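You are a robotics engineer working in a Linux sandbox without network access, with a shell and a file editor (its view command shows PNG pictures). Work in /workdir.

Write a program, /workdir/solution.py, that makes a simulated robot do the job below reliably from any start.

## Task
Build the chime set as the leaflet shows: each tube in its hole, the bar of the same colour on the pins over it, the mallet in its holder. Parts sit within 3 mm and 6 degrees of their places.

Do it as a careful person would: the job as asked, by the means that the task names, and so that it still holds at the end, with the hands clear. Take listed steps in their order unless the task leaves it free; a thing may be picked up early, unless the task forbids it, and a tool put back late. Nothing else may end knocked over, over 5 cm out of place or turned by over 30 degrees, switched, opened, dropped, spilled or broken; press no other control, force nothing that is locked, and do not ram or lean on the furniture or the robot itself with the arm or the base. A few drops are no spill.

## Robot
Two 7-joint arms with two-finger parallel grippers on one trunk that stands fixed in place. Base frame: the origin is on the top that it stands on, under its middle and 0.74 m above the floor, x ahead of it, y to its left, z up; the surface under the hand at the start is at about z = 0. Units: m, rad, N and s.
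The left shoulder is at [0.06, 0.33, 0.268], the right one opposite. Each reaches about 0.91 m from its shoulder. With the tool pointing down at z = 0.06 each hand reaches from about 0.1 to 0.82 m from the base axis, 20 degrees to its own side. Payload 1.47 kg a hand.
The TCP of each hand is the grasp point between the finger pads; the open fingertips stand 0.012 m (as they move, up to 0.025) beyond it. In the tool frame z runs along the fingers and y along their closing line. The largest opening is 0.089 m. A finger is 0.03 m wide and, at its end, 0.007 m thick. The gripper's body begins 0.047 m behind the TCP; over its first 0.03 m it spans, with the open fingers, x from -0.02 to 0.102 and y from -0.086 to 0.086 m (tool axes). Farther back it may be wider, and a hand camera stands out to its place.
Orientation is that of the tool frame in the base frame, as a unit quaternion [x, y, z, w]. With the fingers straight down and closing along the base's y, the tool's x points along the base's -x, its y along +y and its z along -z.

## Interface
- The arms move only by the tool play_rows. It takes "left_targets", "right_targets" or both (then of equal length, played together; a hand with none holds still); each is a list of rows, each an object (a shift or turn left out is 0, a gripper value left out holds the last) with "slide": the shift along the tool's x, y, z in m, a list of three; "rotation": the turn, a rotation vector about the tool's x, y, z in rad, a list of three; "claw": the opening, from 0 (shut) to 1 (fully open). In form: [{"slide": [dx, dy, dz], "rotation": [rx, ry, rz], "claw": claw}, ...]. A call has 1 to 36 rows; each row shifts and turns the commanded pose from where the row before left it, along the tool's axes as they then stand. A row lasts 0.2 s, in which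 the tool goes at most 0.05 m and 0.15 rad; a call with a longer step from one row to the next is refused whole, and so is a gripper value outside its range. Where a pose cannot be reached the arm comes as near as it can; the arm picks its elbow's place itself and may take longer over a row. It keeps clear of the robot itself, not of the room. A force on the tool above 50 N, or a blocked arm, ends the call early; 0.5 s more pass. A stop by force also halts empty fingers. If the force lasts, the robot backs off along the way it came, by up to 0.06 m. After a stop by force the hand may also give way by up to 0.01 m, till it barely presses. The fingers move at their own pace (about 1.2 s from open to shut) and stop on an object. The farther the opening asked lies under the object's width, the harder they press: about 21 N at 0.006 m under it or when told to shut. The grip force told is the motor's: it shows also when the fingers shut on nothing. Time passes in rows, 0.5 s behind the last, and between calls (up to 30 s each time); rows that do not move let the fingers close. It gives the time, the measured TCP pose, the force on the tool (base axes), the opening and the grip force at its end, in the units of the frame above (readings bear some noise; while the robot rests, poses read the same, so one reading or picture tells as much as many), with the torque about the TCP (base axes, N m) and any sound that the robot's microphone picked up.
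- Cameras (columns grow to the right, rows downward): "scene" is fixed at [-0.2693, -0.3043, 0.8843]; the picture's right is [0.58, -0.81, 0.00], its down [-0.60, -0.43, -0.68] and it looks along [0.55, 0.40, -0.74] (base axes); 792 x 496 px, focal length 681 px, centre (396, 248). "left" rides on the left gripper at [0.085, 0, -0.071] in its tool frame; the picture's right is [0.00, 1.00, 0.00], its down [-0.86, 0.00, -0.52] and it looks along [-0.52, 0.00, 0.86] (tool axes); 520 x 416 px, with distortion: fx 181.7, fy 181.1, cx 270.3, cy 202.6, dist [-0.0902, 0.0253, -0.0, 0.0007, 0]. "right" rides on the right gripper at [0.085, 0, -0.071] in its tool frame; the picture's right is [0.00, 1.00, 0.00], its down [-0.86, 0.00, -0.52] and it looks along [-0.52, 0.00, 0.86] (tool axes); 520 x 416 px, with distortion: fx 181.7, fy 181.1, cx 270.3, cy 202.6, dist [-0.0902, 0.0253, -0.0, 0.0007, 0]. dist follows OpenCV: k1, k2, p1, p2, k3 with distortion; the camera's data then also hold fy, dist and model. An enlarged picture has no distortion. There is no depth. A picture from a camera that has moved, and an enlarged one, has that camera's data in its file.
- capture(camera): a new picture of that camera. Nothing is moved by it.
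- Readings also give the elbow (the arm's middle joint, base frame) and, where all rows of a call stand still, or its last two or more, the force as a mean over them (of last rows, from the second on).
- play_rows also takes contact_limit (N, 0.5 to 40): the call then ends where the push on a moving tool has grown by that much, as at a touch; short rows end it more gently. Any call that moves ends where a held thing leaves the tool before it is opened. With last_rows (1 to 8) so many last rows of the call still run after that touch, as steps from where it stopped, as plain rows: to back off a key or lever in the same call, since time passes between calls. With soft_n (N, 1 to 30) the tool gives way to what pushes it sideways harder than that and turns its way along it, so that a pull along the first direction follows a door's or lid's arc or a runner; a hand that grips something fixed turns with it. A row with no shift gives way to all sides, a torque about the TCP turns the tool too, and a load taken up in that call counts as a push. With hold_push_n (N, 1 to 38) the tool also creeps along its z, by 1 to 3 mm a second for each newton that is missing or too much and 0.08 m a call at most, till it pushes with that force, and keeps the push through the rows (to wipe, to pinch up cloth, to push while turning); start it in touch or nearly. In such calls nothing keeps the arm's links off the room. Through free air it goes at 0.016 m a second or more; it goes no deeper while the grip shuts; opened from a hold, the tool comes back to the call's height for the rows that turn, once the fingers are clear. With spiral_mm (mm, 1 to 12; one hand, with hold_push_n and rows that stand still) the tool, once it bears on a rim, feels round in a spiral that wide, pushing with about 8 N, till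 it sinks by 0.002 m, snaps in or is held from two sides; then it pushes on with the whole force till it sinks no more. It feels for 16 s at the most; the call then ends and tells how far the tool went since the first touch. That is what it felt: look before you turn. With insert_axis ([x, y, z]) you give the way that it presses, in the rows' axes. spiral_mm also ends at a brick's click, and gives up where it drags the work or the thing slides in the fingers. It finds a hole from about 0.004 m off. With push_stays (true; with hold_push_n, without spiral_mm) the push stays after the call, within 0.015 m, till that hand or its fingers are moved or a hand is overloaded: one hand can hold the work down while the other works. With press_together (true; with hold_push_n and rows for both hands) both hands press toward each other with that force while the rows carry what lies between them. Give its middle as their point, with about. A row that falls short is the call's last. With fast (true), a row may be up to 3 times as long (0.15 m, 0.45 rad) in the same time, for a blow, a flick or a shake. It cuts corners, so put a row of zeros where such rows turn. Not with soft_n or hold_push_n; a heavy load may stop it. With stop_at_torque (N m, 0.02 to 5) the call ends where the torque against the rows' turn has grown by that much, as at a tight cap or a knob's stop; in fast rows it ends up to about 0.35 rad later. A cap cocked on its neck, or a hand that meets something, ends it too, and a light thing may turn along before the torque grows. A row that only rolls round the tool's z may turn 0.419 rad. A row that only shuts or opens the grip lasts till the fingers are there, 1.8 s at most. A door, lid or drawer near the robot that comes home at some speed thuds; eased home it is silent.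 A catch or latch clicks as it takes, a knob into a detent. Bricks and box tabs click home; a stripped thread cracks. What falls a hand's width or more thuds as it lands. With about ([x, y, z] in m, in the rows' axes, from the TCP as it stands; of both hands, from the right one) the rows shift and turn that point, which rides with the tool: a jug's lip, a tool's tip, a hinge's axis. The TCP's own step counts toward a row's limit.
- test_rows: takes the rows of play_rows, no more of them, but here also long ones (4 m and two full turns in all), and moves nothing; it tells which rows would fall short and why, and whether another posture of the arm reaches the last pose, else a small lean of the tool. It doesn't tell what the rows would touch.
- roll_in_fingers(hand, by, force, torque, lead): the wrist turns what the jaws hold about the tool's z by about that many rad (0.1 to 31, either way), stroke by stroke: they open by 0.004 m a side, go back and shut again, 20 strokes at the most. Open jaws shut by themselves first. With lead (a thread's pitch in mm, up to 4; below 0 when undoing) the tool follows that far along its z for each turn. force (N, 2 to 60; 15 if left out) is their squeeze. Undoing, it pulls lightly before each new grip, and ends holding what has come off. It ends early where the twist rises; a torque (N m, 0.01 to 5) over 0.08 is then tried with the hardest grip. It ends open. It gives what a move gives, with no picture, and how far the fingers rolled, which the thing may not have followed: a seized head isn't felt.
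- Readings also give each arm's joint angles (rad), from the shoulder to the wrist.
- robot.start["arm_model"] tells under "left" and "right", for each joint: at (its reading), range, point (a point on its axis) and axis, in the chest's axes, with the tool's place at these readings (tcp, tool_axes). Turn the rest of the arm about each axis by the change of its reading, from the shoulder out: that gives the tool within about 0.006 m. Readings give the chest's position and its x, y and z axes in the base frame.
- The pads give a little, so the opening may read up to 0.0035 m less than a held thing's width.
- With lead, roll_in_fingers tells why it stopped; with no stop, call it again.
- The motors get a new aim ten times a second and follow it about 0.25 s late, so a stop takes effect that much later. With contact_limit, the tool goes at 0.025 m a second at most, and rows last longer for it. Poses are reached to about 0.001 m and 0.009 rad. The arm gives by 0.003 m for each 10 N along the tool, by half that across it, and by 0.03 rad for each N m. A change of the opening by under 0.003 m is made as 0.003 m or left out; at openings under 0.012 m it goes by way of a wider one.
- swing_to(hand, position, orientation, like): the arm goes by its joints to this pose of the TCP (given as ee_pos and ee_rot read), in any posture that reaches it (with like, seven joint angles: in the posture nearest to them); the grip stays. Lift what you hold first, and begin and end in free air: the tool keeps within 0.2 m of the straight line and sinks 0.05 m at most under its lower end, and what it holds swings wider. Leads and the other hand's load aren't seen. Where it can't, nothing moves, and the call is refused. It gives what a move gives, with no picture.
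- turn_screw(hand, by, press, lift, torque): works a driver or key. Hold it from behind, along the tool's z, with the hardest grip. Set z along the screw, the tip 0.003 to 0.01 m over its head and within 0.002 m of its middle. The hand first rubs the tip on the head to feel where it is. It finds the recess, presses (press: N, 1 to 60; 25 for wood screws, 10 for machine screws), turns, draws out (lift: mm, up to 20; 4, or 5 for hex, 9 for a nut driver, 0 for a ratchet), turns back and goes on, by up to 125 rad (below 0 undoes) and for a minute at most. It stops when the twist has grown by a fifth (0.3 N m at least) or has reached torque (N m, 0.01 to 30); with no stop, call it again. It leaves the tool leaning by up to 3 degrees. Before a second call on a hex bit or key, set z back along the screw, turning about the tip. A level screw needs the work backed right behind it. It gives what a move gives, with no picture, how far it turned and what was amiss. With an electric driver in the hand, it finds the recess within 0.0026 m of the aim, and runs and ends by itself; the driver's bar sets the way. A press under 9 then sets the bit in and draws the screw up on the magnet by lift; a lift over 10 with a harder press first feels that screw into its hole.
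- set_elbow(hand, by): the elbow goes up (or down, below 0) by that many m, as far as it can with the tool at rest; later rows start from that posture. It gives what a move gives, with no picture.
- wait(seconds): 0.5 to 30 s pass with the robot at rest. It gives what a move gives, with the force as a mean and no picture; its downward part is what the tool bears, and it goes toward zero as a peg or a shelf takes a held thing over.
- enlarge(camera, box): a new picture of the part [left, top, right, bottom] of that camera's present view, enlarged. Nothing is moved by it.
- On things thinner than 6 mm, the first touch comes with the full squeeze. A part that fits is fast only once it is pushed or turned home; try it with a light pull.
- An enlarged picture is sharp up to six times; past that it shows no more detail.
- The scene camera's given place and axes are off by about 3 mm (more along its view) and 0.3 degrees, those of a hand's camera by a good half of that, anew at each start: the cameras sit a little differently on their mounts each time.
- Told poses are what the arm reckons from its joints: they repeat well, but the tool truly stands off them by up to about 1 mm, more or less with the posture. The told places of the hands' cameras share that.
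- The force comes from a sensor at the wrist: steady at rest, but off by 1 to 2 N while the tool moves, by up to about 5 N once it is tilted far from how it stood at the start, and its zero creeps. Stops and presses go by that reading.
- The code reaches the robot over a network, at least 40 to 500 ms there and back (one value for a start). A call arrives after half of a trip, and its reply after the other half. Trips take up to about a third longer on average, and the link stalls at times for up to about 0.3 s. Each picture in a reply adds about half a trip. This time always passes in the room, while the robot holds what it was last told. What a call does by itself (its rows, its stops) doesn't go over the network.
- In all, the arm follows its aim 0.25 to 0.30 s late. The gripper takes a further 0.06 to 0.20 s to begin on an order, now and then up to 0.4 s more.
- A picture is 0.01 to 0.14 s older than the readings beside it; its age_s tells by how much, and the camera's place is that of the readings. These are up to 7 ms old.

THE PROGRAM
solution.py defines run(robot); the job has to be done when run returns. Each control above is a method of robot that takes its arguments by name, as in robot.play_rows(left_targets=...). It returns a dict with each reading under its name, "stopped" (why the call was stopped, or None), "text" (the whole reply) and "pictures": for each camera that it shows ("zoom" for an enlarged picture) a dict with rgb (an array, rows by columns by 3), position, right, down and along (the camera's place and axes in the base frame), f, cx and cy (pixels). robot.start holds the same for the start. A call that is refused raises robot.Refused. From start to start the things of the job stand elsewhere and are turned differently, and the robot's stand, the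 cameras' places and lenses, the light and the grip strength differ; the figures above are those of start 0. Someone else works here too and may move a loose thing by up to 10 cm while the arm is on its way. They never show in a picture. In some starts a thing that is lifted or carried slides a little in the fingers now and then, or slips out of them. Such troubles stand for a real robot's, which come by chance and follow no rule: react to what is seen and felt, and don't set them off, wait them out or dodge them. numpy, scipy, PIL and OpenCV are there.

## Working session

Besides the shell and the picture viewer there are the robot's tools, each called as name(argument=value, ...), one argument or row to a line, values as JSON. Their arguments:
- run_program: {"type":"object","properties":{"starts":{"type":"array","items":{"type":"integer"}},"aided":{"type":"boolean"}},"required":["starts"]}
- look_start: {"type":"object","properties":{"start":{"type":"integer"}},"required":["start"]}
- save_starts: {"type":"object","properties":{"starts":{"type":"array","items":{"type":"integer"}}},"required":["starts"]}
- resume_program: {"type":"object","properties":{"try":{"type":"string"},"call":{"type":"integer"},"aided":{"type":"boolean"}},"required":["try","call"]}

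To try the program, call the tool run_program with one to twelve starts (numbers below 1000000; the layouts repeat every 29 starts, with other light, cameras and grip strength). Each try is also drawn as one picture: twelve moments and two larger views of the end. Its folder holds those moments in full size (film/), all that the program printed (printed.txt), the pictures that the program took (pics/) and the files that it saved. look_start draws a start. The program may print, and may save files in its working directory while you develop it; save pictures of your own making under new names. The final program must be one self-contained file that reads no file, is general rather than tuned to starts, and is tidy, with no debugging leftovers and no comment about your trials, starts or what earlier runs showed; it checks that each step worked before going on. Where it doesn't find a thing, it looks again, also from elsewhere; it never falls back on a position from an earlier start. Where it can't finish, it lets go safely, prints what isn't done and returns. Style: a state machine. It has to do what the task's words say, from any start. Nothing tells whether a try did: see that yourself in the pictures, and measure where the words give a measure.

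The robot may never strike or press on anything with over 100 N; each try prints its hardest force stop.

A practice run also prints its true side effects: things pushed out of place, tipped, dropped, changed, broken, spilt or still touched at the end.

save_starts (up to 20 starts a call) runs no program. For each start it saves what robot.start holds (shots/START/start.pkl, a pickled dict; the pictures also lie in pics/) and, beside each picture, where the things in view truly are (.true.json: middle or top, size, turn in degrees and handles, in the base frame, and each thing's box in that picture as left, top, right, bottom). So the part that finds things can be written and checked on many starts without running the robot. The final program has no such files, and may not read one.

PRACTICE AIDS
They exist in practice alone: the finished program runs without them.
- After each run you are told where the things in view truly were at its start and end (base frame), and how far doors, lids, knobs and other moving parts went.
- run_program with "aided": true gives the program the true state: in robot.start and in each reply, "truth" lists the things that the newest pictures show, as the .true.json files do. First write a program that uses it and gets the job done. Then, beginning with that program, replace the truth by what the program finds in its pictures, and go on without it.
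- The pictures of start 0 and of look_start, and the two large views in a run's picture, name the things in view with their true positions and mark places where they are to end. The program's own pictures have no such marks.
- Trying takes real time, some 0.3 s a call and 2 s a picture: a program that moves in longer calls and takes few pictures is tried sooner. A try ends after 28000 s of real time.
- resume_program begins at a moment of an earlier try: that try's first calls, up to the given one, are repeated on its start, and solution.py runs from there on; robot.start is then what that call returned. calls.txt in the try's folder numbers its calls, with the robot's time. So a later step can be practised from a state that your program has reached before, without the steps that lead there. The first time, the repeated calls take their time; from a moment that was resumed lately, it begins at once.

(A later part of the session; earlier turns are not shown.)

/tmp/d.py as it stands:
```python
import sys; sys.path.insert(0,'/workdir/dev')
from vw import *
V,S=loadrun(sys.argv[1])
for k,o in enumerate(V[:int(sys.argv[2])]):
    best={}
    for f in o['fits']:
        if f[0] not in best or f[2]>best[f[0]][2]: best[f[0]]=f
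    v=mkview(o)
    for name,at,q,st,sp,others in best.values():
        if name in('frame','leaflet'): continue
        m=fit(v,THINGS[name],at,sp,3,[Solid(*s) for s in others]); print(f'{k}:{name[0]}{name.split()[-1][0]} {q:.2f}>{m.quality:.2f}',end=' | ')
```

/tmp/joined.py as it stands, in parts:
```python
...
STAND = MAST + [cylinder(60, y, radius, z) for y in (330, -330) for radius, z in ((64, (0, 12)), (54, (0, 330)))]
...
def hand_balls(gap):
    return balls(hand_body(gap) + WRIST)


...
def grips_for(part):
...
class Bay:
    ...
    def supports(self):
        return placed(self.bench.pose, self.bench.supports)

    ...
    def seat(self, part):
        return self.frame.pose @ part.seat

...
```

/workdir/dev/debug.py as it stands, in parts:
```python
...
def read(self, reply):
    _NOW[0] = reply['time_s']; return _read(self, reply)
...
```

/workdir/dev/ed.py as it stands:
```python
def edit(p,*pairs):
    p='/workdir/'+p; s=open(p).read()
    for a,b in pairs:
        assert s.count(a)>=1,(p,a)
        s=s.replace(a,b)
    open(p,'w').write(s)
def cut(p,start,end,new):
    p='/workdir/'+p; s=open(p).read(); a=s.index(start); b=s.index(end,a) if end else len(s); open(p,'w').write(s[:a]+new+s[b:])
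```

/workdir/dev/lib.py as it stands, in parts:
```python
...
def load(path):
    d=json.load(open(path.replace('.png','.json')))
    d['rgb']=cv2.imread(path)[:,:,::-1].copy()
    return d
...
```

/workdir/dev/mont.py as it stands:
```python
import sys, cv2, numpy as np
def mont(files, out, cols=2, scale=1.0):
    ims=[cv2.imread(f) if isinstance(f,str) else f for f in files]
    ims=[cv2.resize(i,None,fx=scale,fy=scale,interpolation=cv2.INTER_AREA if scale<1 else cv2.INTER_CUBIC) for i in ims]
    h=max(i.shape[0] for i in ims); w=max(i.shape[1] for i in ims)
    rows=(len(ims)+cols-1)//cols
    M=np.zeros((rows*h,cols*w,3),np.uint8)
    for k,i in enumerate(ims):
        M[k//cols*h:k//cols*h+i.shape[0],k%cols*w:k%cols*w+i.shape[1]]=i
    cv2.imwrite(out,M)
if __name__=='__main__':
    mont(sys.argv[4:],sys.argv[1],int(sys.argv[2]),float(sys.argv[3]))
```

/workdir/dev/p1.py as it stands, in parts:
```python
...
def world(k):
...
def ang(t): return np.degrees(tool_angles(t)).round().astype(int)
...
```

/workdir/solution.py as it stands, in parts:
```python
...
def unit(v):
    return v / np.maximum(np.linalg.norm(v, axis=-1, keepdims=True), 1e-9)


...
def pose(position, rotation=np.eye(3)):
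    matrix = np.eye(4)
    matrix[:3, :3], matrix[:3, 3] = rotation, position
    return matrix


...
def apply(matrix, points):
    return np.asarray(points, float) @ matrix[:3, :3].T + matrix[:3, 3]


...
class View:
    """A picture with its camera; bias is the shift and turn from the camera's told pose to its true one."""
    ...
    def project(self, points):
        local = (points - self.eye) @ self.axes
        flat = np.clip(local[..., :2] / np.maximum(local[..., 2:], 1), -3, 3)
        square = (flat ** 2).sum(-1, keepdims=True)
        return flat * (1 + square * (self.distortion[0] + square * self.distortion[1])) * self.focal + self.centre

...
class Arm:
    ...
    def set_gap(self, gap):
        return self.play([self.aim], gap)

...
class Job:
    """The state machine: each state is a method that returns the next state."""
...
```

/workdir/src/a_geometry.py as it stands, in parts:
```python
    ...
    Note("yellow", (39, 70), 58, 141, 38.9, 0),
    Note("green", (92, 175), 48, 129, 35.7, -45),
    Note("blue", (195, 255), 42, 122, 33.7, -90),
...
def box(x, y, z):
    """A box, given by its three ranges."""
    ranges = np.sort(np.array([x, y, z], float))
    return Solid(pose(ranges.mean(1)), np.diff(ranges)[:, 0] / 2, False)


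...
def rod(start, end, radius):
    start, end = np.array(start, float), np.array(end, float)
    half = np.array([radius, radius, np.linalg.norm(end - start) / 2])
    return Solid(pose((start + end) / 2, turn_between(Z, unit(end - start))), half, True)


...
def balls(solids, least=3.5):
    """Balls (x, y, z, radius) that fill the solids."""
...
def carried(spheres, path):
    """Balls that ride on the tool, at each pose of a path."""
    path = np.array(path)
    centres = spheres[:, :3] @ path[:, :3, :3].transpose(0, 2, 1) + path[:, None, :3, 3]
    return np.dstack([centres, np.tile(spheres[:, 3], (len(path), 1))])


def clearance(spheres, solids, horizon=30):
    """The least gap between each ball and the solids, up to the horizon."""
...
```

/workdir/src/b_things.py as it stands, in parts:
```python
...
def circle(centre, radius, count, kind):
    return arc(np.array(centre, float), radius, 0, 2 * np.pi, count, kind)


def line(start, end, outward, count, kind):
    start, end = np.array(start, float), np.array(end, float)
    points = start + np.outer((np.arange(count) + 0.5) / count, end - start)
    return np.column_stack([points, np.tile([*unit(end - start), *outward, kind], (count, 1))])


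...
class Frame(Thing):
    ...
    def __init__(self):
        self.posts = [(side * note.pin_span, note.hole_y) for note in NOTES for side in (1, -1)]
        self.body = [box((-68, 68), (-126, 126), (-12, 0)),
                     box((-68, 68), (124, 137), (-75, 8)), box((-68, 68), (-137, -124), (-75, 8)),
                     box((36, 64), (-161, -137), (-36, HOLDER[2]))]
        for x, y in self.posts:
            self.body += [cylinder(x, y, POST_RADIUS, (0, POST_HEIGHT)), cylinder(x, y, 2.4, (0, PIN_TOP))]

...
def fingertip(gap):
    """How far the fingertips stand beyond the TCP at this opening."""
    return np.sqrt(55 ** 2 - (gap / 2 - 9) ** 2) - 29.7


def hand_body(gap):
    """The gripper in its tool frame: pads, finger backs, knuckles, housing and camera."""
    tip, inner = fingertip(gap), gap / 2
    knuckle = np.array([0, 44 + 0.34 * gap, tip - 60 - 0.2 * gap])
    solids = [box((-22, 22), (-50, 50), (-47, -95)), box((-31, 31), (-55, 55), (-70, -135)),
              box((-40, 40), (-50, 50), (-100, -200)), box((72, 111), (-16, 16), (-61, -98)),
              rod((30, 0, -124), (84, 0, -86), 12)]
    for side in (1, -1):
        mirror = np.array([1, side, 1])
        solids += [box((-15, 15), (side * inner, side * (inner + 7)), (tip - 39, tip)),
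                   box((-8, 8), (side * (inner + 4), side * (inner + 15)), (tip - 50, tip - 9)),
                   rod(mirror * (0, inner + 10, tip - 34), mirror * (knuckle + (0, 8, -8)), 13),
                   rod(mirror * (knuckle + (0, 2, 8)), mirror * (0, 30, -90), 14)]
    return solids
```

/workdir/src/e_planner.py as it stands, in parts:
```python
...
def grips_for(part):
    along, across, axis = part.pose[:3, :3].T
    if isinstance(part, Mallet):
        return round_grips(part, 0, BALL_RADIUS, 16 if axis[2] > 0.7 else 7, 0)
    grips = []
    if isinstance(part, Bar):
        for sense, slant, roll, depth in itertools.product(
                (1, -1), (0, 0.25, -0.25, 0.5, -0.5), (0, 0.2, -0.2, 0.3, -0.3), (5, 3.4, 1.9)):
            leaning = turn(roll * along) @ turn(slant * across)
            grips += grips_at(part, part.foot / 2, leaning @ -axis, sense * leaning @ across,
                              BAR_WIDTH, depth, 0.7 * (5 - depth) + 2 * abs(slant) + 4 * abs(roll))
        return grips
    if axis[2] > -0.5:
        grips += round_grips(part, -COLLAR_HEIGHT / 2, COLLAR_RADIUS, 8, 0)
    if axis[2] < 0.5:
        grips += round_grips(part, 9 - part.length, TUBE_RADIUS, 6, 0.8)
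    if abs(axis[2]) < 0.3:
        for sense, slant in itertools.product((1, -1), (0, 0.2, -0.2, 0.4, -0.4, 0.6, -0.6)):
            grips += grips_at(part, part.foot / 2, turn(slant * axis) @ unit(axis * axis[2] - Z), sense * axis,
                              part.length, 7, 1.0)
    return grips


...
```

run_program(
  starts=[0,1],
)

```text
start 0: the program ran to its end; ended at 75 s after 44 calls; force stops 0; side effects: none; picture: runs/011_start0/film.png
truly, at the start (base frame, m): resonator tube middle [0.208, -0.071, 0.05], turned 141.0 degrees; chime bar middle [0.285, 0.457, 0.025], turned -90.0 degrees; resonator tube middle [0.352, -0.027, 0.045], turned -29.0 degrees; chime bar middle [0.285, 0.369, 0.025], turned -90.0 degrees; resonator tube middle [0.279, -0.126, 0.041], turned -46.0 degrees; chime bar middle [0.285, 0.545, 0.025], turned -90.0 degrees; resonator tube middle [0.168, -0.013, 0.024], turned -28.0 degrees; chime bar middle [0.285, 0.413, 0.025], turned -90.0 degrees; resonator tube middle [0.419, -0.12, 0.014], turned 78.0 degrees; chime bar middle [0.285, 0.501, 0.025], turned -90.0 degrees; chime mallet middle [0.34, -0.17, 0.101], turned -90.0 degrees; sliding door middle [0.54, 0.169, 0.301], slid to 0.97 (shut 0.0, open 0.97); chime set leaflet middle [0.456, 0.18, 0.149], turned -90.0 degrees; chime frame middle [0.285, 0.177, 0.064], turned -90.0 degrees; chime work board middle [0.285, 0.18, 0.026], turned -90.0 degrees
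truly, at the end (base frame, m): resonator tube middle [0.208, -0.071, 0.05], turned 141.0 degrees; chime bar middle [0.285, 0.457, 0.025], turned -90.0 degrees; resonator tube middle [0.352, -0.027, 0.045], turned -29.0 degrees; chime bar middle [0.285, 0.369, 0.025], turned -90.0 degrees; resonator tube middle [0.279, -0.126, 0.041], turned -46.0 degrees; chime bar middle [0.285, 0.545, 0.025], turned -90.0 degrees; resonator tube middle [0.168, -0.013, 0.024], turned -28.0 degrees; chime bar middle [0.286, 0.413, 0.025], turned -90.0 degrees; resonator tube middle [0.419, -0.12, 0.014], turned 78.0 degrees; chime bar middle [0.285, 0.501, 0.025], turned -90.0 degrees; chime mallet middle [0.34, -0.17, 0.101], turned -90.0 degrees; chime frame middle [0.285, 0.177, 0.064], turned -90.0 degrees; chime work board middle [0.285, 0.18, 0.026], turned -90.0 degrees; chime set leaflet middle [0.456, 0.18, 0.149], turned -90.0 degrees; sliding door middle [0.54, 0.169, 0.301], slid to 0.97 (shut 0.0, open 0.97)
truly, parts that move: sliding door slides from 0 (shut) to 970 (open) mm: 970 at the start, 970 to 970 on the way, 970 at the end

start 1: the program ran to its end; ended at 55 s after 41 calls; force stops 0; side effects: none; picture: runs/011_start1/film.png
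truly, at the start (base frame, m): resonator tube middle [0.17, -0.12, 0.05], turned -152.0 degrees; chime bar middle [0.235, 0.407, 0.025], turned -90.0 degrees; resonator tube middle [0.285, -0.07, 0.045], turned -90.0 degrees; chime bar middle [0.235, 0.319, 0.025], turned -90.0 degrees; resonator tube middle [0.15, -0.238, 0.041], turned 135.0 degrees; chime bar middle [0.235, 0.495, 0.025], turned -90.0 degrees; resonator tube middle [0.324, -0.126, 0.036], turned -127.0 degrees; chime bar middle [0.235, 0.363, 0.025], turned -90.0 degrees; resonator tube middle [0.233, -0.121, 0.033], turned -88.0 degrees; chime bar middle [0.235, 0.451, 0.025], turned -90.0 degrees; chime mallet middle [0.29, -0.22, 0.101], turned -90.0 degrees; sliding door middle [0.49, 0.119, 0.301], slid to 0.97 (shut 0.0, open 0.97); chime set leaflet middle [0.406, 0.13, 0.149], turned -90.0 degrees; chime frame middle [0.235, 0.127, 0.064], turned -90.0 degrees; chime work board middle [0.235, 0.13, 0.026], turned -90.0 degrees
truly, at the end (base frame, m): resonator tube middle [0.17, -0.12, 0.05], turned -152.0 degrees; chime bar middle [0.235, 0.407, 0.025], turned -90.0 degrees; resonator tube middle [0.285, -0.07, 0.045], turned -90.0 degrees; chime bar middle [0.235, 0.319, 0.025], turned -90.0 degrees; resonator tube middle [0.15, -0.238, 0.041], turned 135.0 degrees; chime bar middle [0.235, 0.495, 0.025], turned -90.0 degrees; resonator tube middle [0.324, -0.126, 0.036], turned -127.0 degrees; chime bar middle [0.236, 0.363, 0.025], turned -90.0 degrees; resonator tube middle [0.233, -0.121, 0.033], turned -88.0 degrees; chime bar middle [0.235, 0.451, 0.025], turned -90.0 degrees; chime mallet middle [0.29, -0.22, 0.101], turned -90.0 degrees; chime frame middle [0.235, 0.127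, 0.064], turned -90.0 degrees; chime work board middle [0.235, 0.13, 0.026], turned -90.0 degrees; chime set leaflet middle [0.406, 0.13, 0.149], turned -90.0 degrees; sliding door middle [0.49, 0.119, 0.301], slid to 0.97 (shut 0.0, open 0.97)
truly, parts that move: sliding door slides from 0 (shut) to 970 (open) mm: 970 at the start, 970 to 970 on the way, 970 at the end
```

```bash
cd /workdir; for r in runs/011* runs/012*; do echo $r; grep -E "RESULT|bar \[" $r/log.txt | cut -c1-250; tail -1 $r/log.txt | cut -c1-20; ls -la --time-style=full-iso $r | head -20; done
```

```text
runs/011_start0
[  41   34] bar [285.  369.7  27. ] z[ 0.  -0.  57.3] yaw-179.9 frame [284.8 188.7  86.5] z[ 0.   0.  57.3] yaw0.2
[  50   50] RESULT 33 0 stopped in row 20 (left hand): the force on the tool changed by as much as was asked; the commanded pose now lies on the row's line, as far along as the tool got [ 0.1 -0.3 13.8] model [-14.  -15.6]
[  58   61] RESULT 33 -0.12 stopped in row 26 (left hand): the force on the tool changed by as much as was asked; the commanded pose now lies on the row's line, as far along as the tool got [0.5 0.2 2.3] model [-11.7 -14.1]
[  69   72] RESULT 33 -0.24 stopped in row 26 (left hand): the force on the tool changed by as much as was asked; the commanded pose now lies on the row's line, as far along as the tool got [0.8 0.8 3.9] model [-2.1 -5.3]
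[  73   75]     play
total 4504
drwxr-xr-x  4 agent agent    4096 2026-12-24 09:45:29.309046219 +0000 .
drwxr-xr-x 12 agent agent    4096 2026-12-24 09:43:59.673050244 +0000 ..
-rw-r--r--  1 agent agent     832 1970-01-01 00:00:00.000000000 +0000 calls.txt
drwxr-xr-x  2 agent agent    4096 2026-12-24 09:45:29.285046220 +0000 film
-rw-r--r--  1 agent agent 1631021 1970-01-01 00:00:00.000000000 +0000 film.png
-rw-r--r--  1 agent agent    6110 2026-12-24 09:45:13.593410228 +0000 log.txt
drwxr-xr-x  2 agent agent    4096 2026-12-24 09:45:11.397513230 +0000 pics
-rw-r--r--  1 agent agent       0 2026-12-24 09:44:00.084465262 +0000 printed.txt
-rw-r--r--  1 agent agent   74318 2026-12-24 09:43:59.682055628 +0000 solution.py
-rw-r--r--  1 agent agent 2870742 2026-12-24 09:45:13.605046924 +0000 views.pkl
runs/011_start1
[  33   21] bar [235.2 317.9  27. ] z[-0.  -0.  57.3] yaw0.0 frame [234.6 137.3  86.5] z[ 0.   0.  57.3] yaw0.1
[  42   33] RESULT 33 0 stopped in row 19 (left hand): the force on the tool changed by as much as was asked; the commanded pose now lies on the row's line, as far along as the tool got [-0.3  0.1 15.3] model [-14.1 -15.1]
[  50   43] RESULT 33 -0.12 stopped in row 26 (left hand): the force on the tool changed by as much as was asked; the commanded pose now lies on the row's line, as far along as the tool got [0.2 0.5 3.7] model [-10.6 -14.1]
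[  59   53] RESULT 33 -0.24 stopped in row 25 (left hand): the force on the tool changed by as much as was asked; the commanded pose now lies on the row's line, as far along as the tool got [-0.2  1.3  4.3] model [-1.9 -5.7]
[  62   55]     play
total 4452
drwxr-xr-x  4 agent agent    4096 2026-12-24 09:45:19.225046672 +0000 .
drwxr-xr-x 12 agent agent    4096 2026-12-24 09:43:59.673050244 +0000 ..
-rw-r--r--  1 agent agent     772 1970-01-01 00:00:00.000000000 +0000 calls.txt
drwxr-xr-x  2 agent agent    4096 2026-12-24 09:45:19.205046673 +0000 film
-rw-r--r--  1 agent agent 1539088 1970-01-01 00:00:00.000000000 +0000 film.png
-rw-r--r--  1 agent agent    6491 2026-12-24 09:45:02.749047412 +0000 log.txt
drwxr-xr-x  2 agent agent    4096 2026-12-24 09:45:00.879081493 +0000 pics
-rw-r--r--  1 agent agent       0 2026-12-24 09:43:59.898740926 +0000 printed.txt
-rw-r--r--  1 agent agent   74318 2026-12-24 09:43:59.524269570 +0000 solution.py
-rw-r--r--  1 agent agent 2910108 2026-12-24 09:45:02.757047411 +0000 views.pkl
runs/012*grep: runs/012*/log.txt: No such file or directory
tail: cannot open 'runs/012*/log.txt' for reading: No such file or directory
ls: cannot access 'runs/012*': No such file or directory
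```

```bash
cd /workdir; grep -E "play" runs/011_start0/log.txt | tail -13 | cut -c1-170; ls runs/011_start0/pics; python3 - <<'EOF'
import sys; sys.path.insert(0,'dev')
import cv2,glob
from mont import mont
fs=sorted(glob.glob('runs/011_start0/pics/*zoom*.png'))[-3:]+sorted(glob.glob('runs/011_start1/pics/*zoom*.png'))[-3:]
mont([cv2.imread(f) for f in fs],'view/m1.png',3,.7)
EOF
```

```text
[  43   43]     play left n10  -> [285.4 370.  170.1] [-179.9   -0.     0. ] gap44.0 F[-0.1 -0.2  0.1] q[-0.1 -0.9 -0.1  2.9 -0.1  1.1 -0.1] 
[  45   44]     play left n2  -> [284.8 370.7 117.3] [-179.8   -0.1   -0. ] gap33.2 F[-0.1 -0.1  0.3] q[-0.1 -0.8 -0.1  3.  -0.1  0.9 -0.1] 
[  46   46]     play left n3  -> [284.9 370.   97.2] [179.7  -0.1   0. ] gap33.2 F[-0.1 -0.2  0.1] q[-0.1 -0.7 -0.1  3.  -0.1  0.8 -0.1] 
[  50   50]     play left n25 3 -> [284.8 369.5  61. ] [-179.9   -0.1    0.1] gap33.2 F[-0.5  0.   0.5] q[-0.1 -0.5 -0.1  3.1 -0.1  0.6 -0.1] stopped in row 20 (left hand
[  53   53]     play left n6  -> [284.5 370.  117.7] [-179.9   -0.     0. ] gap33.2 F[-0.1  0.  -0.1] q[-0.1 -0.8 -0.1  3.  -0.1  0.9 -0.1] 
[  53   54]     play left n1  -> [285.1 381.1 117. ] [179.9   0.2   6.7] gap33.2 F[-0.4 -0.2  0.2] q[-0.1 -0.7 -0.2  3.  -0.1  0.9 -0.3] 
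[  55   55]     play left n3  -> [285.2 378.6  96.8] [179.8   0.1   6.5] gap33.2 F[-0.4  0.   0.1] q[-0.1 -0.7 -0.3  3.  -0.1  0.8 -0.3] 
[  58   61]     play left n26 3 -> [285.2 373.   49.3] [179.9  -0.2   7. ] gap33.2 F[-0.3  0.   0. ] q[-0.  -0.5 -0.3  3.1 -0.   0.6 -0.3] stopped in row 26 (left hand): 
[  62   64]     play left n7  -> [283.4 381.1 116.9] [179.9   0.    6.8] gap33.2 F[-0.6 -0.1 -0.2] q[-0.1 -0.7 -0.2  3.  -0.1  0.9 -0.3] 
[  63   65]     play left n1  -> [284.5 392.3 115. ] [179.9   0.2  13.8] gap33.2 F[-0.6 -0.1  0.1] q[-0.1 -0.7 -0.4  2.9 -0.   0.9 -0.4] 
[  64   66]     play left n3  -> [284.5 387.4  95.3] [179.9   0.2  13.9] gap33.2 F[-0.3 -0.2  0.2] q[-0.1 -0.6 -0.4  3.   0.   0.8 -0.4] 
[  69   72]     play left n26 3 -> [285.5 376.6  50.4] [179.9   0.2  13.8] gap33.2 F[-0.9 -0.1  1.1] q[ 0.  -0.4 -0.4  3.   0.1  0.6 -0.5] stopped in row 26 (left hand): 
[  73   75]     play left n7  -> [283.6 392.1 114.1] [179.9   0.2  13.8] gap33.2 F[-0.4  0.1 -0.1] q[-0.1 -0.7 -0.4  2.9 -0.   0.9 -0.4] 
000_left.json
000_left.png
000_right.json
000_right.png
000_scene.json
000_scene.png
004_left.json
004_left.png
005_zoom.json
005_zoom.png
006_scene.json
006_scene.png
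014_zoom.json
014_zoom.png
017_zoom.json
017_zoom.png
021_zoom.json
021_zoom.png
024_zoom.json
024_zoom.png
025_zoom.json
025_zoom.png
027_zoom.json
027_zoom.png
028_zoom.json
028_zoom.png
029_zoom.json
029_zoom.png
030_zoom.json
030_zoom.png
034_zoom.json
034_zoom.png
039_zoom.json
039_zoom.png
045_zoom.json
045_zoom.png
051_zoom.json
051_zoom.png
```

View /workdir/view/m1.png

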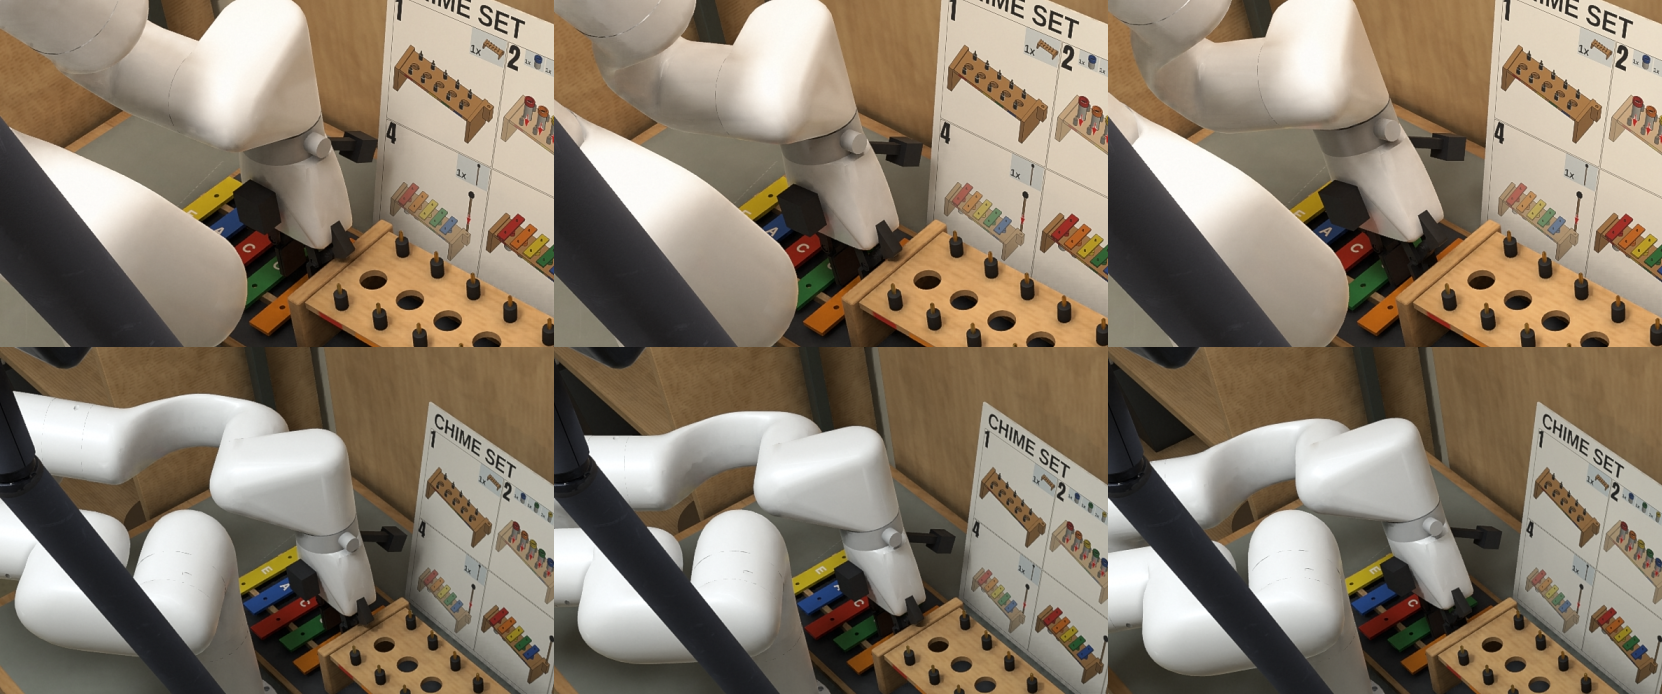

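```bash
cd /workdir; cat > dev/x1.py <<'EOF'

def run(robot):
    job = Job(robot); arm = job.arms['right']
    cam = View(robot.start['pictures']['scene'])
    at = np.array([300., -200, 300])
    sight = unit(at - cam.eye)
    out = []
    for name, (x, gaps) in dict(front=(sight, (89, 33, 8)), side=(unit(np.cross(sight, Z)), (33,))).items():
        z = unit(-Z + sight * sight[2]); R = np.column_stack([x, np.cross(z, x), z])
        tool = pose(at, R)
        r = robot.swing_to(hand='right', position=(at / 1000).tolist(), orientation=Rotation.from_matrix(R).as_quat().tolist())
        arm.aim = None; arm.read(r)
        for gap in gaps:
            arm.set_gap(gap)
            c = cam.project(apply(arm.tool, (0, 0, -55))); 
            p = robot.enlarge(camera='scene', box=[int(c[0] - 120), int(c[1] - 100), int(c[0] + 120), int(c[1] + 100)])['pictures']['zoom']
            out.append((dict(p), arm.tool, arm.gap))
            _pickle.dump(out, open('hand.pkl', 'wb'))
EOF
cat src/[a-y]_*.py dev/debug.py dev/x1.py > solution.py; python3 -c "
import json;print(json.load(open('shots/0/pics/000_scene.true.json'))['things'][-3:])"
```

```text
[{'name': 'chime set leaflet', 'centre': [0.456, 0.18, 0.149], 'size': [0.42, 0.11, 0.297], 'yaw': -90.0, 'tilt': 0, 'foot_top_z': [0.0, 0.297], 'box': [305, 36, 547, 295]}, {'name': 'chime frame', 'centre': [0.285, 0.177, 0.064], 'size': [0.298, 0.136, 0.104], 'yaw': -90.0, 'tilt': 0, 'foot_top_z': [0.012, 0.116], 'box': [256, 187, 455, 341]}, {'name': 'chime work board', 'centre': [0.285, 0.18, 0.026], 'size': [0.79, 0.2, 0.052], 'yaw': -90.0, 'tilt': 0, 'foot_top_z': [0.0, 0.052], 'box': [187, 157, 599, 456]}]
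```

run_program(
  starts=[0],
)

```text
start 0: the program ran to its end; ended at 14 s after 10 calls; force stops 0; side effects: none; picture: runs/012_start0/film.png
truly, at the start (base frame, m): resonator tube middle [0.208, -0.071, 0.05], turned 141.0 degrees; chime bar middle [0.285, 0.457, 0.025], turned -90.0 degrees; resonator tube middle [0.352, -0.027, 0.045], turned -29.0 degrees; chime bar middle [0.285, 0.369, 0.025], turned -90.0 degrees; resonator tube middle [0.279, -0.126, 0.041], turned -46.0 degrees; chime bar middle [0.285, 0.545, 0.025], turned -90.0 degrees; resonator tube middle [0.168, -0.013, 0.024], turned -28.0 degrees; chime bar middle [0.285, 0.413, 0.025], turned -90.0 degrees; resonator tube middle [0.419, -0.12, 0.014], turned 78.0 degrees; chime bar middle [0.285, 0.501, 0.025], turned -90.0 degrees; chime mallet middle [0.34, -0.17, 0.101], turned -90.0 degrees; sliding door middle [0.54, 0.169, 0.301], slid to 0.97 (shut 0.0, open 0.97); chime set leaflet middle [0.456, 0.18, 0.149], turned -90.0 degrees; chime frame middle [0.285, 0.177, 0.064], turned -90.0 degrees; chime work board middle [0.285, 0.18, 0.026], turned -90.0 degrees
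truly, at the end (base frame, m): resonator tube middle [0.208, -0.071, 0.05], turned 141.0 degrees; chime bar middle [0.285, 0.457, 0.025], turned -90.0 degrees; resonator tube middle [0.352, -0.027, 0.045], turned -29.0 degrees; chime bar middle [0.285, 0.369, 0.025], turned -90.0 degrees; resonator tube middle [0.279, -0.126, 0.041], turned -46.0 degrees; chime bar middle [0.285, 0.545, 0.025], turned -90.0 degrees; resonator tube middle [0.168, -0.013, 0.024], turned -28.0 degrees; chime bar middle [0.285, 0.413, 0.025], turned -90.0 degrees; resonator tube middle [0.419, -0.12, 0.014], turned 78.0 degrees; chime bar middle [0.285, 0.501, 0.025], turned -90.0 degrees; chime mallet middle [0.34, -0.17, 0.101], turned -90.0 degrees; sliding door middle [0.54, 0.169, 0.301], slid to 0.97 (shut 0.0, open 0.97); chime set leaflet middle [0.456, 0.18, 0.149], turned -90.0 degrees; chime frame middle [0.285, 0.177, 0.064], turned -90.0 degrees; chime work board middle [0.285, 0.18, 0.026], turned -90.0 degrees
truly, parts that move: sliding door slides from 0 (shut) to 970 (open) mm: 970 at the start, 970 to 970 on the way, 970 at the end
```

```bash
cd /workdir; cat > dev/h1.py <<'EOF'
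from lib import *
import pickle
ims=[]
for k,(p,tool,gap) in enumerate(pickle.load(open('/workdir/runs/012_start0/hand.pkl','rb'))):
    v=View(p); v.rgb=np.asarray(p['rgb'],np.float32)
    s=4; u,w=np.meshgrid(np.arange(-110,110,1/s),np.arange(-150,40,1/s))
    P=np.stack([0*u,u,w] if k<3 else [u,0*u,w],-1)
    im=cv2.remap(v.rgb,v.project(apply(tool,P)).astype(np.float32),None,cv2.INTER_CUBIC)
    im=(255*(np.clip(im,0,255)/255)**.55).astype(np.uint8)[:,:,::-1].copy()
    for a in range(-100,101,20):
        cv2.line(im,((a+110)*s,0),((a+110)*s,190*s),(255,255,0),1); cv2.putText(im,str(a),((a+110)*s+2,12),0,.45,(0,0,255),1)
    for a in range(-140,40,20):
        cv2.line(im,(0,(a+150)*s),(220*s,(a+150)*s),(255,255,0),1); cv2.putText(im,str(a),(0,(a+150)*s-2),0,.45,(0,0,255),1)
    for x,y,z,r in balls(hand_body(gap)):
        if r<20: cv2.circle(im,(int(((y if k<3 else x)+110)*s),int((z+150)*s)),int(r*s),(0,255,0),1) if (x>=0 and y>=0) or k==3 else 0
    ims.append(im); print(gap)
mont(ims,'/workdir/view/m1.png',2,1)
EOF
cd dev; python3 h1.py
```

```text
88.8
32.800000000000004
8.0
33.2
```

View /workdir/view/m1.png

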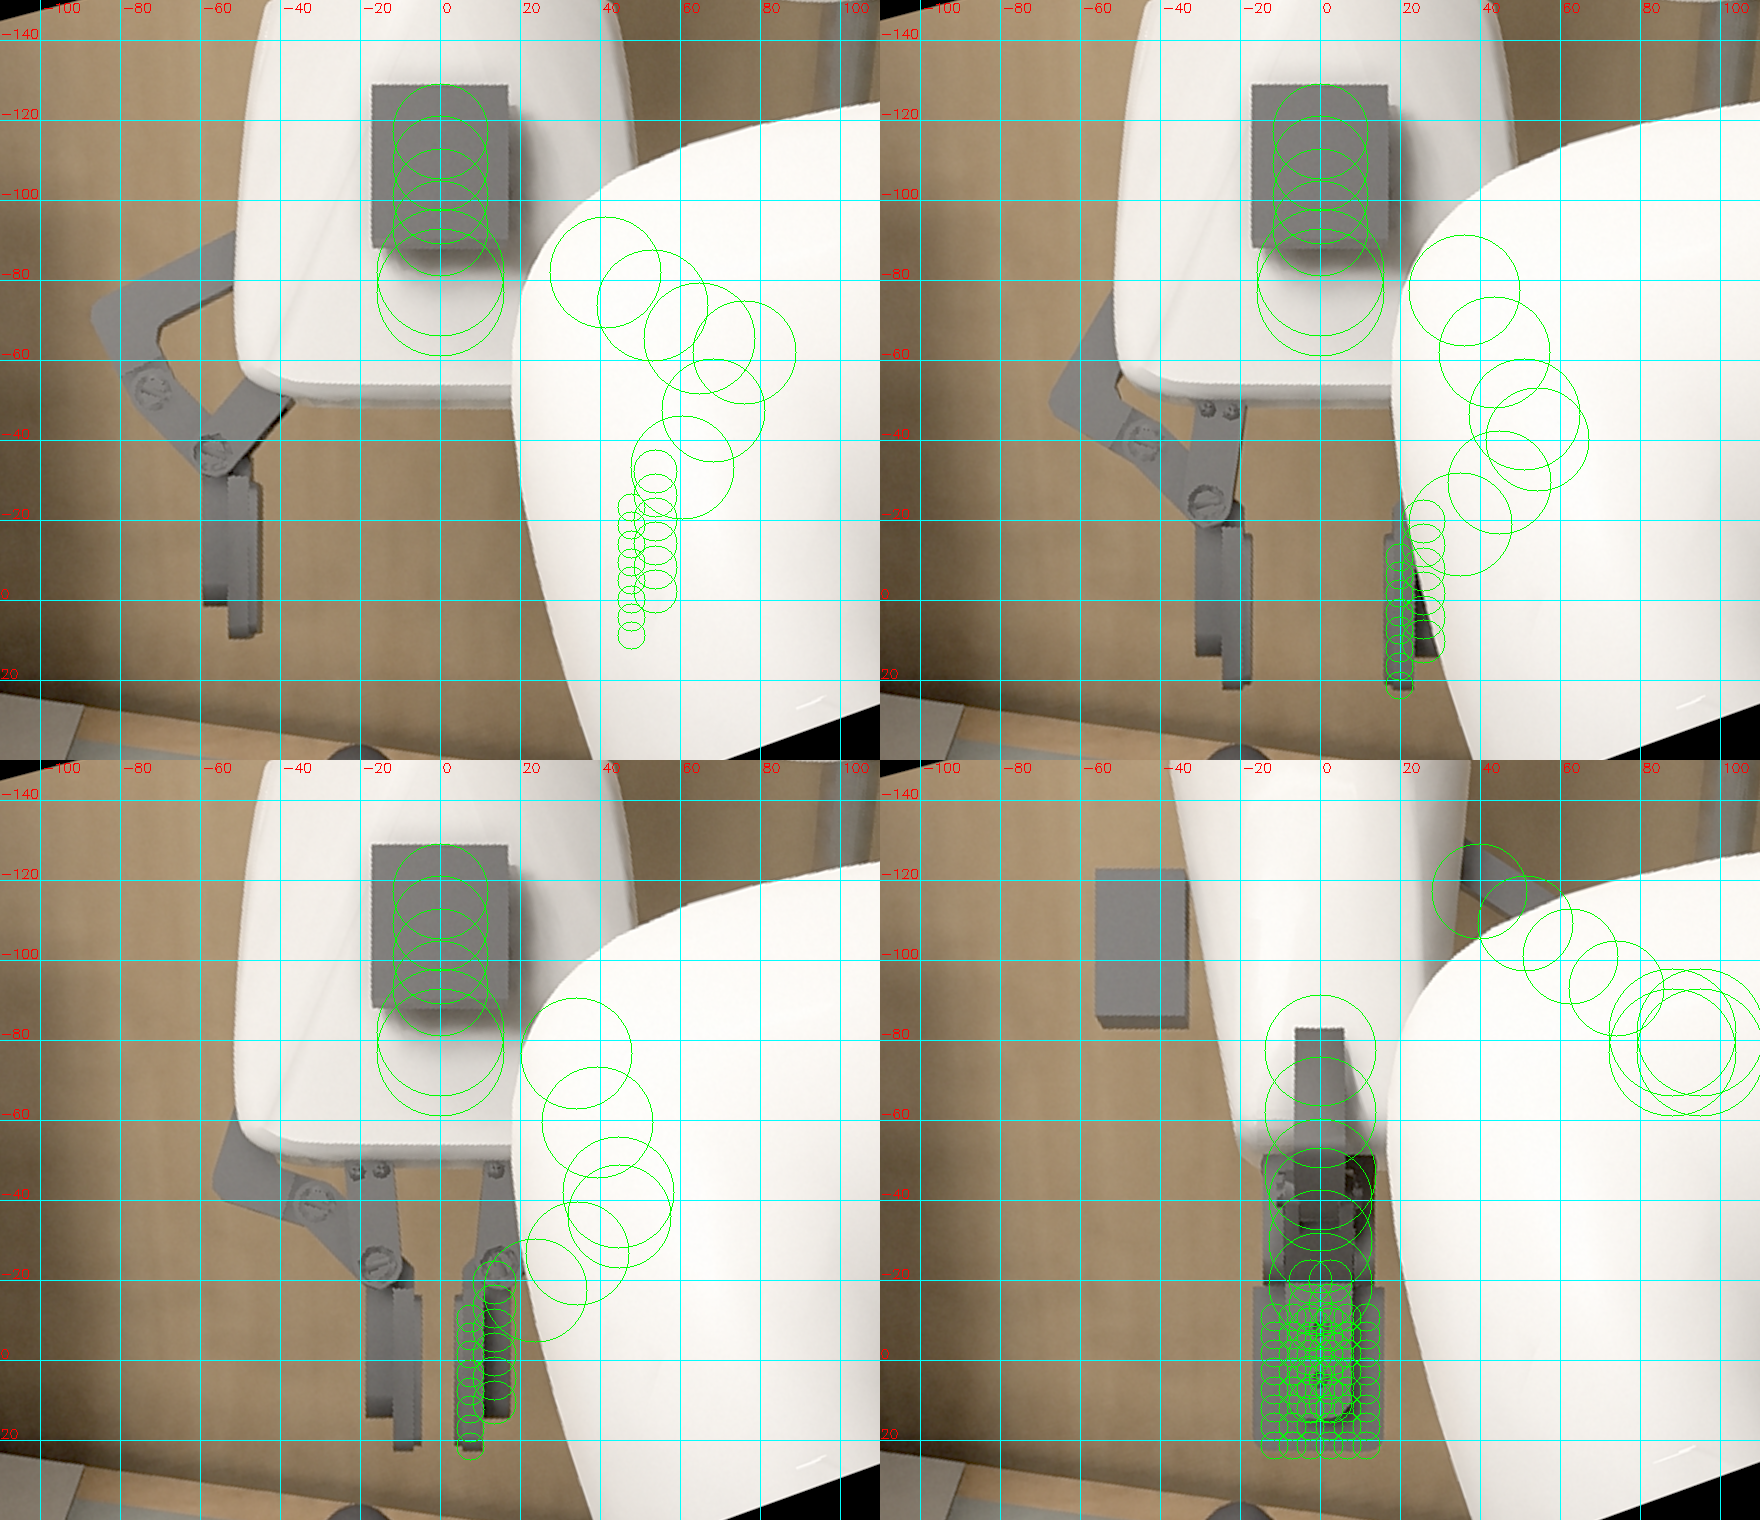

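```bash
cd /workdir; python3 - <<'EOF'
import sys; sys.path.insert(0,'dev')
from ed import *
cut('src/b_things.py','def hand_body(gap):',None,'''def hand_body(gap):
    """The gripper in its tool frame: housing, camera, pads, finger backs and links."""
    tip, inner, swing = fingertip(gap), gap / 2, np.arcsin((gap / 2 - 9) / 55) + 0.385
    links = np.array([(0, 35, -91), (0, 35 + 50.5 * np.sin(swing), 50.5 * np.cos(swing) - 91),
                      (0, inner + 26, tip - 61), (0, inner + 10, tip - 46)])
    solids = [box((-22, 22), (-51, 51), (-47, -95)), box((-31, 31), (-55, 55), (-70, -135)),
              box((-40, 40), (-50, 50), (-100, -200)), box((-58, -30), (-17, 17), (-78, -123)),
              box((72, 111), (-16, 16), (-61, -98)), rod((35, 0, -120), (78, 0, -90), 12)]
    for side in (1, -1):
        joints = links * (1, side, 1)
        solids += [box((-15, 15), (side * inner, side * (inner + 7)), (tip - 39, tip)),
                   box((-8, 8), (side * (inner + 4), side * (inner + 14.5)), (tip - 45, tip - 8))]
        solids += [rod(a, b, 7) for a, b in zip(joints, joints[1:])]
        solids += [rod(joints[-1] + x * X, (x, side * 24, -64), 7) for x in (-7, 7)]
    return solids


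''')
edit('src/a_geometry.py',("np.linalg.norm(end - start) / 2])","np.linalg.norm(end - start) / 2 + radius])"),("(92, 175)","(78, 175)"))
edit('src/b_things.py',("(-75, 8)","(-75, 7)"))
edit('src/e_planner.py',("(0, 0.2, -0.2, 0.3, -0.3), (5, 3.4, 1.9)","(0, 0.1, -0.1, 0.2, -0.2), (5, 3.4, 1.9)"),
("BAR_WIDTH, depth, 0.7","BAR_WIDTH, depth + 7 * abs(roll), 0.7"))
EOF
cd dev; python3 p1.py 0 1; python3 /tmp/d.py 10 75
```

```text
start 0
  red tube     right seat     at[208. -71.  98.] [-120    0    0] w30/42 gap10.0 c0.0 -> [285. 279. 114.] [180   0   0] h219 q[ 0.8 -0.4  0.3  2.8  0.2  0.7 -0.1] 0.6s
  orange tube  right seat     at[352. -27.  89.] [-120    0    0] w30/42 gap10.0 c0.0 -> [285. 234. 116.] [-165    0    0] h210 q[ 0.3  0.1  0.5  2.4 -0.1  0.7 -0.2] 0.4s
  yellow tube  right seat     at[ 279. -126.   81.] [-150    0    0] w30/42 gap10.0 c0.0 -> [285. 189. 116.] [-165    0    0] h202 q[ 0.4 -0.3  0.4  2.8  0.2  0.6  0.1] 0.4s
  green tube   right seat     at[168. -13.  59.] [-105    0    0] w30/42 gap10.0 c0.0 -> [285. 144. 116.] [-165    0    0] h192 q[ 1.2 -0.1  0.   2.7  0.   0.5 -0.1] 0.5s
  blue tube    right lay down at[ 430. -122.   33.] [168  20   0] w30/42 gap6.2 c1.1 -> [215. -88.  45.] [90 20  0] h189 q[ 0.8  0.2 -0.3  2.6 -0.9  0.2  1.6] 2.9s
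  blue tube    left  stand up at[215. -95.  44.] [ 90 -25   0] w30/42 gap10.0 c0.9 -> [269. -76.  54.] [180  60   0] h80 q[ 0.5  0.8  0.9  1.8 -0.7  1.4  0.2] 1.8s
  blue tube    left  seat     at[285. -76.  65.] [105   0   0] w30/42 gap10.0 c0.0 -> [285.  99. 116.] [165   0   0] h156 q[ 1.5  0.3 -0.4  2.3  0.2  0.6 -0.4] 0.3s
  green bar    left  seat     at[285. 413.  45.] [180   0   0] w26/38 gap1.8 c1.7 -> [285. 144. 127.] [180   0   0] h155 q[ 0.6 -0.9 -1.3  3.  -1.1  0.9  0.4] 0.3s
  FAIL orange bar [285. 369.  27.]
  red bar      left  seat     at[285. 457.  45.] [180   0   0] w26/38 gap1.8 c1.7 -> [285. 279. 127.] [180   0   0] h155 q[ 0.6 -1.1 -1.4  2.9 -1.3  1.1  0.3] 0.2s
  blue bar     left  seat     at[285. 501.  45.] [180   0   0] w26/38 gap1.8 c1.7 -> [285.  99. 127.] [180   0   0] h155 q[ 0.  -0.3 -0.8  2.9 -0.4  0.5 -0.3] 0.2s
  yellow bar   left  seat     at[285. 545.  45.] [180   0   0] w26/38 gap10.0 c0.0 -> [285. 189. 127.] [180   0   0] h155 q[ 0.2 -0.2 -1.   2.8 -0.4  0.5 -0.4] 0.2s
  mallet       right seat     at[ 340. -170.  186.] [-150    0    0] w24/36 gap10.0 c0.0 -> [335.  40. 231.] [180   0   0] h281 q[ 1.7 -1.  -1.   2.5 -0.8  1.3  0.7] 0.3s
start 1
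  red tube     right seat     at[ 170. -120.   98.] [-120    0    0] w30/42 gap10.0 c0.0 -> [235. 229. 114.] [180   0   0] h219 q[ 0.7 -0.7  0.5  3.   0.4  0.8 -0.3] 0.5s
  orange tube  right seat     at[285. -70.  89.] [-135    0    0] w30/42 gap10.0 c0.0 -> [235. 184. 116.] [-165    0    0] h210 q[ 1.1 -0.2 -0.2  2.7 -0.1  0.6  0.1] 0.5s
  yellow tube  right seat     at[ 152. -236.   81.] [-135  -15    0] w30/42 gap10.0 c0.5 -> [237. 138. 116.] [165 -15   0] h202 q[ 1.  -0.9 -0.2  3.1 -0.2  1.2  0.2] 0.7s
  green tube   right seat     at[ 324. -126.   71.] [-105    0    0] w30/42 gap10.0 c0.0 -> [235.  94. 116.] [-165    0    0] h192 q[ 1.  -0.2 -0.4  2.7 -0.1  0.6 -0.6] 0.5s
  blue tube    right seat     at[ 233. -121.   65.] [-135    0    0] w30/42 gap10.0 c0.0 -> [235.  49. 116.] [-165    0    0] h186 q[ 1.  -0.4 -0.2  2.9 -0.1  0.6  0.2] 0.4s
  green bar    left  seat     at[235. 363.  45.] [180   0   0] w26/38 gap1.8 c1.7 -> [235.  94. 127.] [180   0   0] h155 q[-0.2 -0.8  0.   3.3  0.   0.7 -0.2] 0.3s
  FAIL orange bar [235. 319.  27.]
  red bar      left  seat     at[235. 407.  45.] [180   0   0] w26/38 gap1.8 c1.7 -> [235. 229. 127.] [180   0   0] h155 q[ 0.3 -1.  -1.1  3.1 -1.1  1.   0.3] 0.2s
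  blue bar     left  seat     at[235. 451.  45.] [180   0   0] w26/38 gap1.8 c1.7 -> [235.  49. 127.] [180   0   0] h155 q[ 0.3 -1.2 -1.3  3.  -1.3  1.2  0.2] 0.2s
  yellow bar   left  seat     at[235. 495.  45.] [180   0   0] w26/38 gap10.0 c0.0 -> [235. 139. 127.] [180   0   0] h155 q[ 0.4 -1.4 -1.4  2.9 -1.4  1.5  0.2] 0.2s
  mallet       right seat     at[ 290. -220.  186.] [-150    0    0] w24/36 gap10.0 c0.0 -> [285. -10. 231.] [180   0   0] h281 q[ 1.1 -0.9 -0.6  2.8 -0.4  1.2  0.3] 0.3s
5:rb 0.95>0.97 | 5:ob 0.85>0.64 | 5:yb 0.96>0.96 | 5:gb 0.66>0.96 | 5:bb 0.96>0.96 | 6:rb 0.80>0.97 | 7:ob 0.86>0.65 | 8:yb 0.82>0.85 | 9:gb 0.50>0.96 | 10:gb 0.46>0.85 | 12:bb 0.95>0.96 | 13:gb 0.86>0.88 | 14:gb 0.65>0.84 | 18:rt 0.85>0.84 | 18:ot 0.92>0.96 | 18:yt 0.80>0.80 | 18:gt 0.61>0.78 | 18:bt 0.87>0.87 | 19:mm 0.91>0.92 | 20:rt 0.88>0.87 | 21:ot 0.93>0.96 | 22:yt 0.93>0.92 | 23:gt 0.64>0.73 | 24:bt 0.78>0.78 | 25:ot 0.95>0.95 | 26:ot 0.84>0.97 | 27:ot 0.65>0.92 | 28:ot 0.50>0.85 | 29:ot 0.87>0.85 | 30:ot 0.67>0.63 | 31:gt 0.88>0.88 | 32:gt 0.80>0.80 | 33:gt 0.76>0.77 | 34:gt 0.72>0.83 | 35:rt 0.92>0.92 | 36:rt 0.87>0.86 | 37:rt 0.87>0.87 | 38:rt 0.90>0.88 | 39:yt 0.89>0.85 | 40:yt 0.82>0.81 | 41:yt 0.83>0.89 | 42:yt 0.89>0.89 | 43:ot 0.34>0.40 | 44:ot 0.70>0.73 | 45:ot 0.67>0.53 | 46:bt 0.84>0.84 | 47:bt 0.64>0.66 | 48:bt 0.79>0.79 | 49:bt 0.68>0.68 | 50:bt 0.82>0.82 | 51:bt 0.65>0.65 | 52:bt 0.65>0.63 | 53:bt 0.78>0.78 | 54:bt 0.88>0.87 | 55:ot 0.71>0.72 | 56:ot 0.65>0.55 | 59:ot 0.73>0.75 | 60:ot 0.66>0.56 | 63:ot 0.70>0.71 | 64:ot 0.68>0.55 | 65:gb 0.77>0.96 | 66:gb 0.69>0.96 | 67:gb 0.50>0.46 | 70:gb 0.79>0.38 | 72:gb 0.50>0.40 | 73:gb 0.75>0.73 | 74:gb 0.72>0.72 | 
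```

```bash
cd /workdir/dev; cat > /tmp/o.py <<'EOF'
import sys; sys.path.insert(0,'/workdir/dev')
from p1 import *
bay=world(0); bay.bars[3].pose=None
for t in bay.tubes: t.pose=bay.seat(t)
part=bay.bars[1]
for g in grips_for(part):
    a=ang(g.tool)
    if a[1]==0 and abs(a[0])>90:
        sp=carried(hand_balls(g.opening),[g.tool])
        c=clearance(sp,bay.solids(part)+STAND,10)[0]
        print(a,g.opening,g.tool[:3,3],'solids',c.min().round(1),hand_balls(g.opening)[c.argmin()],'supp',clearance(sp,bay.supports(),5).min().round(1))
EOF
python3 /tmp/o.py
```

```text
[180   0   0] 38 [285.   369.    44.65] solids -12.3 [  0.    50.72 -40.55   7.  ] supp 5.0
[180   0   0] 33 [285.   369.    44.65] solids -12.4 [  0.    48.39 -39.88   7.  ] supp 5.0
[180   0   0] 38 [285.   369.    46.25] solids -12.3 [  0.    50.72 -40.55   7.  ] supp 5.0
[180   0   0] 33 [285.   369.    46.25] solids -12.4 [  0.    48.39 -39.88   7.  ] supp 5.0
[180   0   0] 38 [285.   369.    47.75] solids -12.3 [  0.    50.72 -40.55   7.  ] supp 5.0
[180   0   0] 33 [285.   369.    47.75] solids -12.4 [  0.    48.39 -39.88   7.  ] supp 5.0
[180   0  -6] 38 [285.   367.06  43.86] solids -12.6 [  0.    45.   -36.62   7.  ] supp 5.0
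[180   0  -6] 33 [285.   367.06  43.86] solids -12.2 [  0.    54.28 -43.55   7.  ] supp 5.0
[180   0  -6] 38 [285.   366.9   45.45] solids -12.5 [  0.    45.   -36.62   7.  ] supp 5.0
[180   0  -6] 33 [285.   366.9   45.45] solids -12.0 [  0.    42.5  -36.21   7.  ] supp 5.0
[180   0  -6] 38 [285.   366.75  46.94] solids -12.3 [  0.    45.   -36.62   7.  ] supp 5.0
[180   0  -6] 33 [285.   366.75  46.94] solids -12.2 [  0.    42.5  -36.21   7.  ] supp 5.0
[180   0   6] 38 [285.   370.94  43.86] solids -8.5 [  0.    50.72 -40.55   7.  ] supp 5.0
[180   0   6] 33 [285.   370.94  43.86] solids -8.4 [  0.    54.28 -43.55   7.  ] supp 5.0
[180   0   6] 38 [285.   371.1   45.45] solids -8.3 [  0.    50.72 -40.55   7.  ] supp 5.0
[180   0   6] 33 [285.   371.1   45.45] solids -6.8 [  0.    54.28 -43.55   7.  ] supp 5.0
[180   0   6] 38 [285.   371.25  46.94] solids -8.2 [  0.    50.72 -40.55   7.  ] supp 5.0
[180   0   6] 33 [285.   371.25  46.94] solids -5.9 [  0.    48.39 -39.88   7.  ] supp 5.0
[180   0 -11] 38 [285.   365.27  42.88] solids -12.9 [  0.    39.67 -31.62   7.  ] supp 2.4
[180   0 -11] 33 [285.   365.27  42.88] solids -11.3 [  0.  29. -69.  22.] supp 2.5
[180   0 -11] 38 [285.   364.96  44.45] solids -13.2 [  0.    39.67 -31.62   7.  ] supp 4.0
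[180   0 -11] 33 [285.   364.96  44.45] solids -10.8 [  0.    60.17 -47.22   7.  ] supp 4.1
[180   0 -11] 38 [285.   364.66  45.92] solids -13.5 [  0.    39.67 -31.62   7.  ] supp 5.0
[180   0 -11] 33 [285.   364.66  45.92] solids -12.2 [  0.    60.17 -47.22   7.  ] supp 5.0
[180   0  11] 38 [285.   372.73  42.88] solids -3.3 [  0.    56.44 -44.49   7.  ] supp 2.4
[180   0  11] 33 [285.   372.73  42.88] solids -3.8 [  0.    54.28 -43.55   7.  ] supp 2.5
[180   0  11] 38 [285.   373.04  44.45] solids -1.7 [  0.    56.44 -44.49   7.  ] supp 4.0
[180   0  11] 33 [285.   373.04  44.45] solids -2.4 [  0.    54.28 -43.55   7.  ] supp 4.1
[180   0  11] 38 [285.   373.34  45.92] solids -1.1 [  0.    50.72 -40.55   7.  ] supp 5.0
[180   0  11] 33 [285.   373.34  45.92] solids -0.9 [  0.    54.28 -43.55   7.  ] supp 5.0
```

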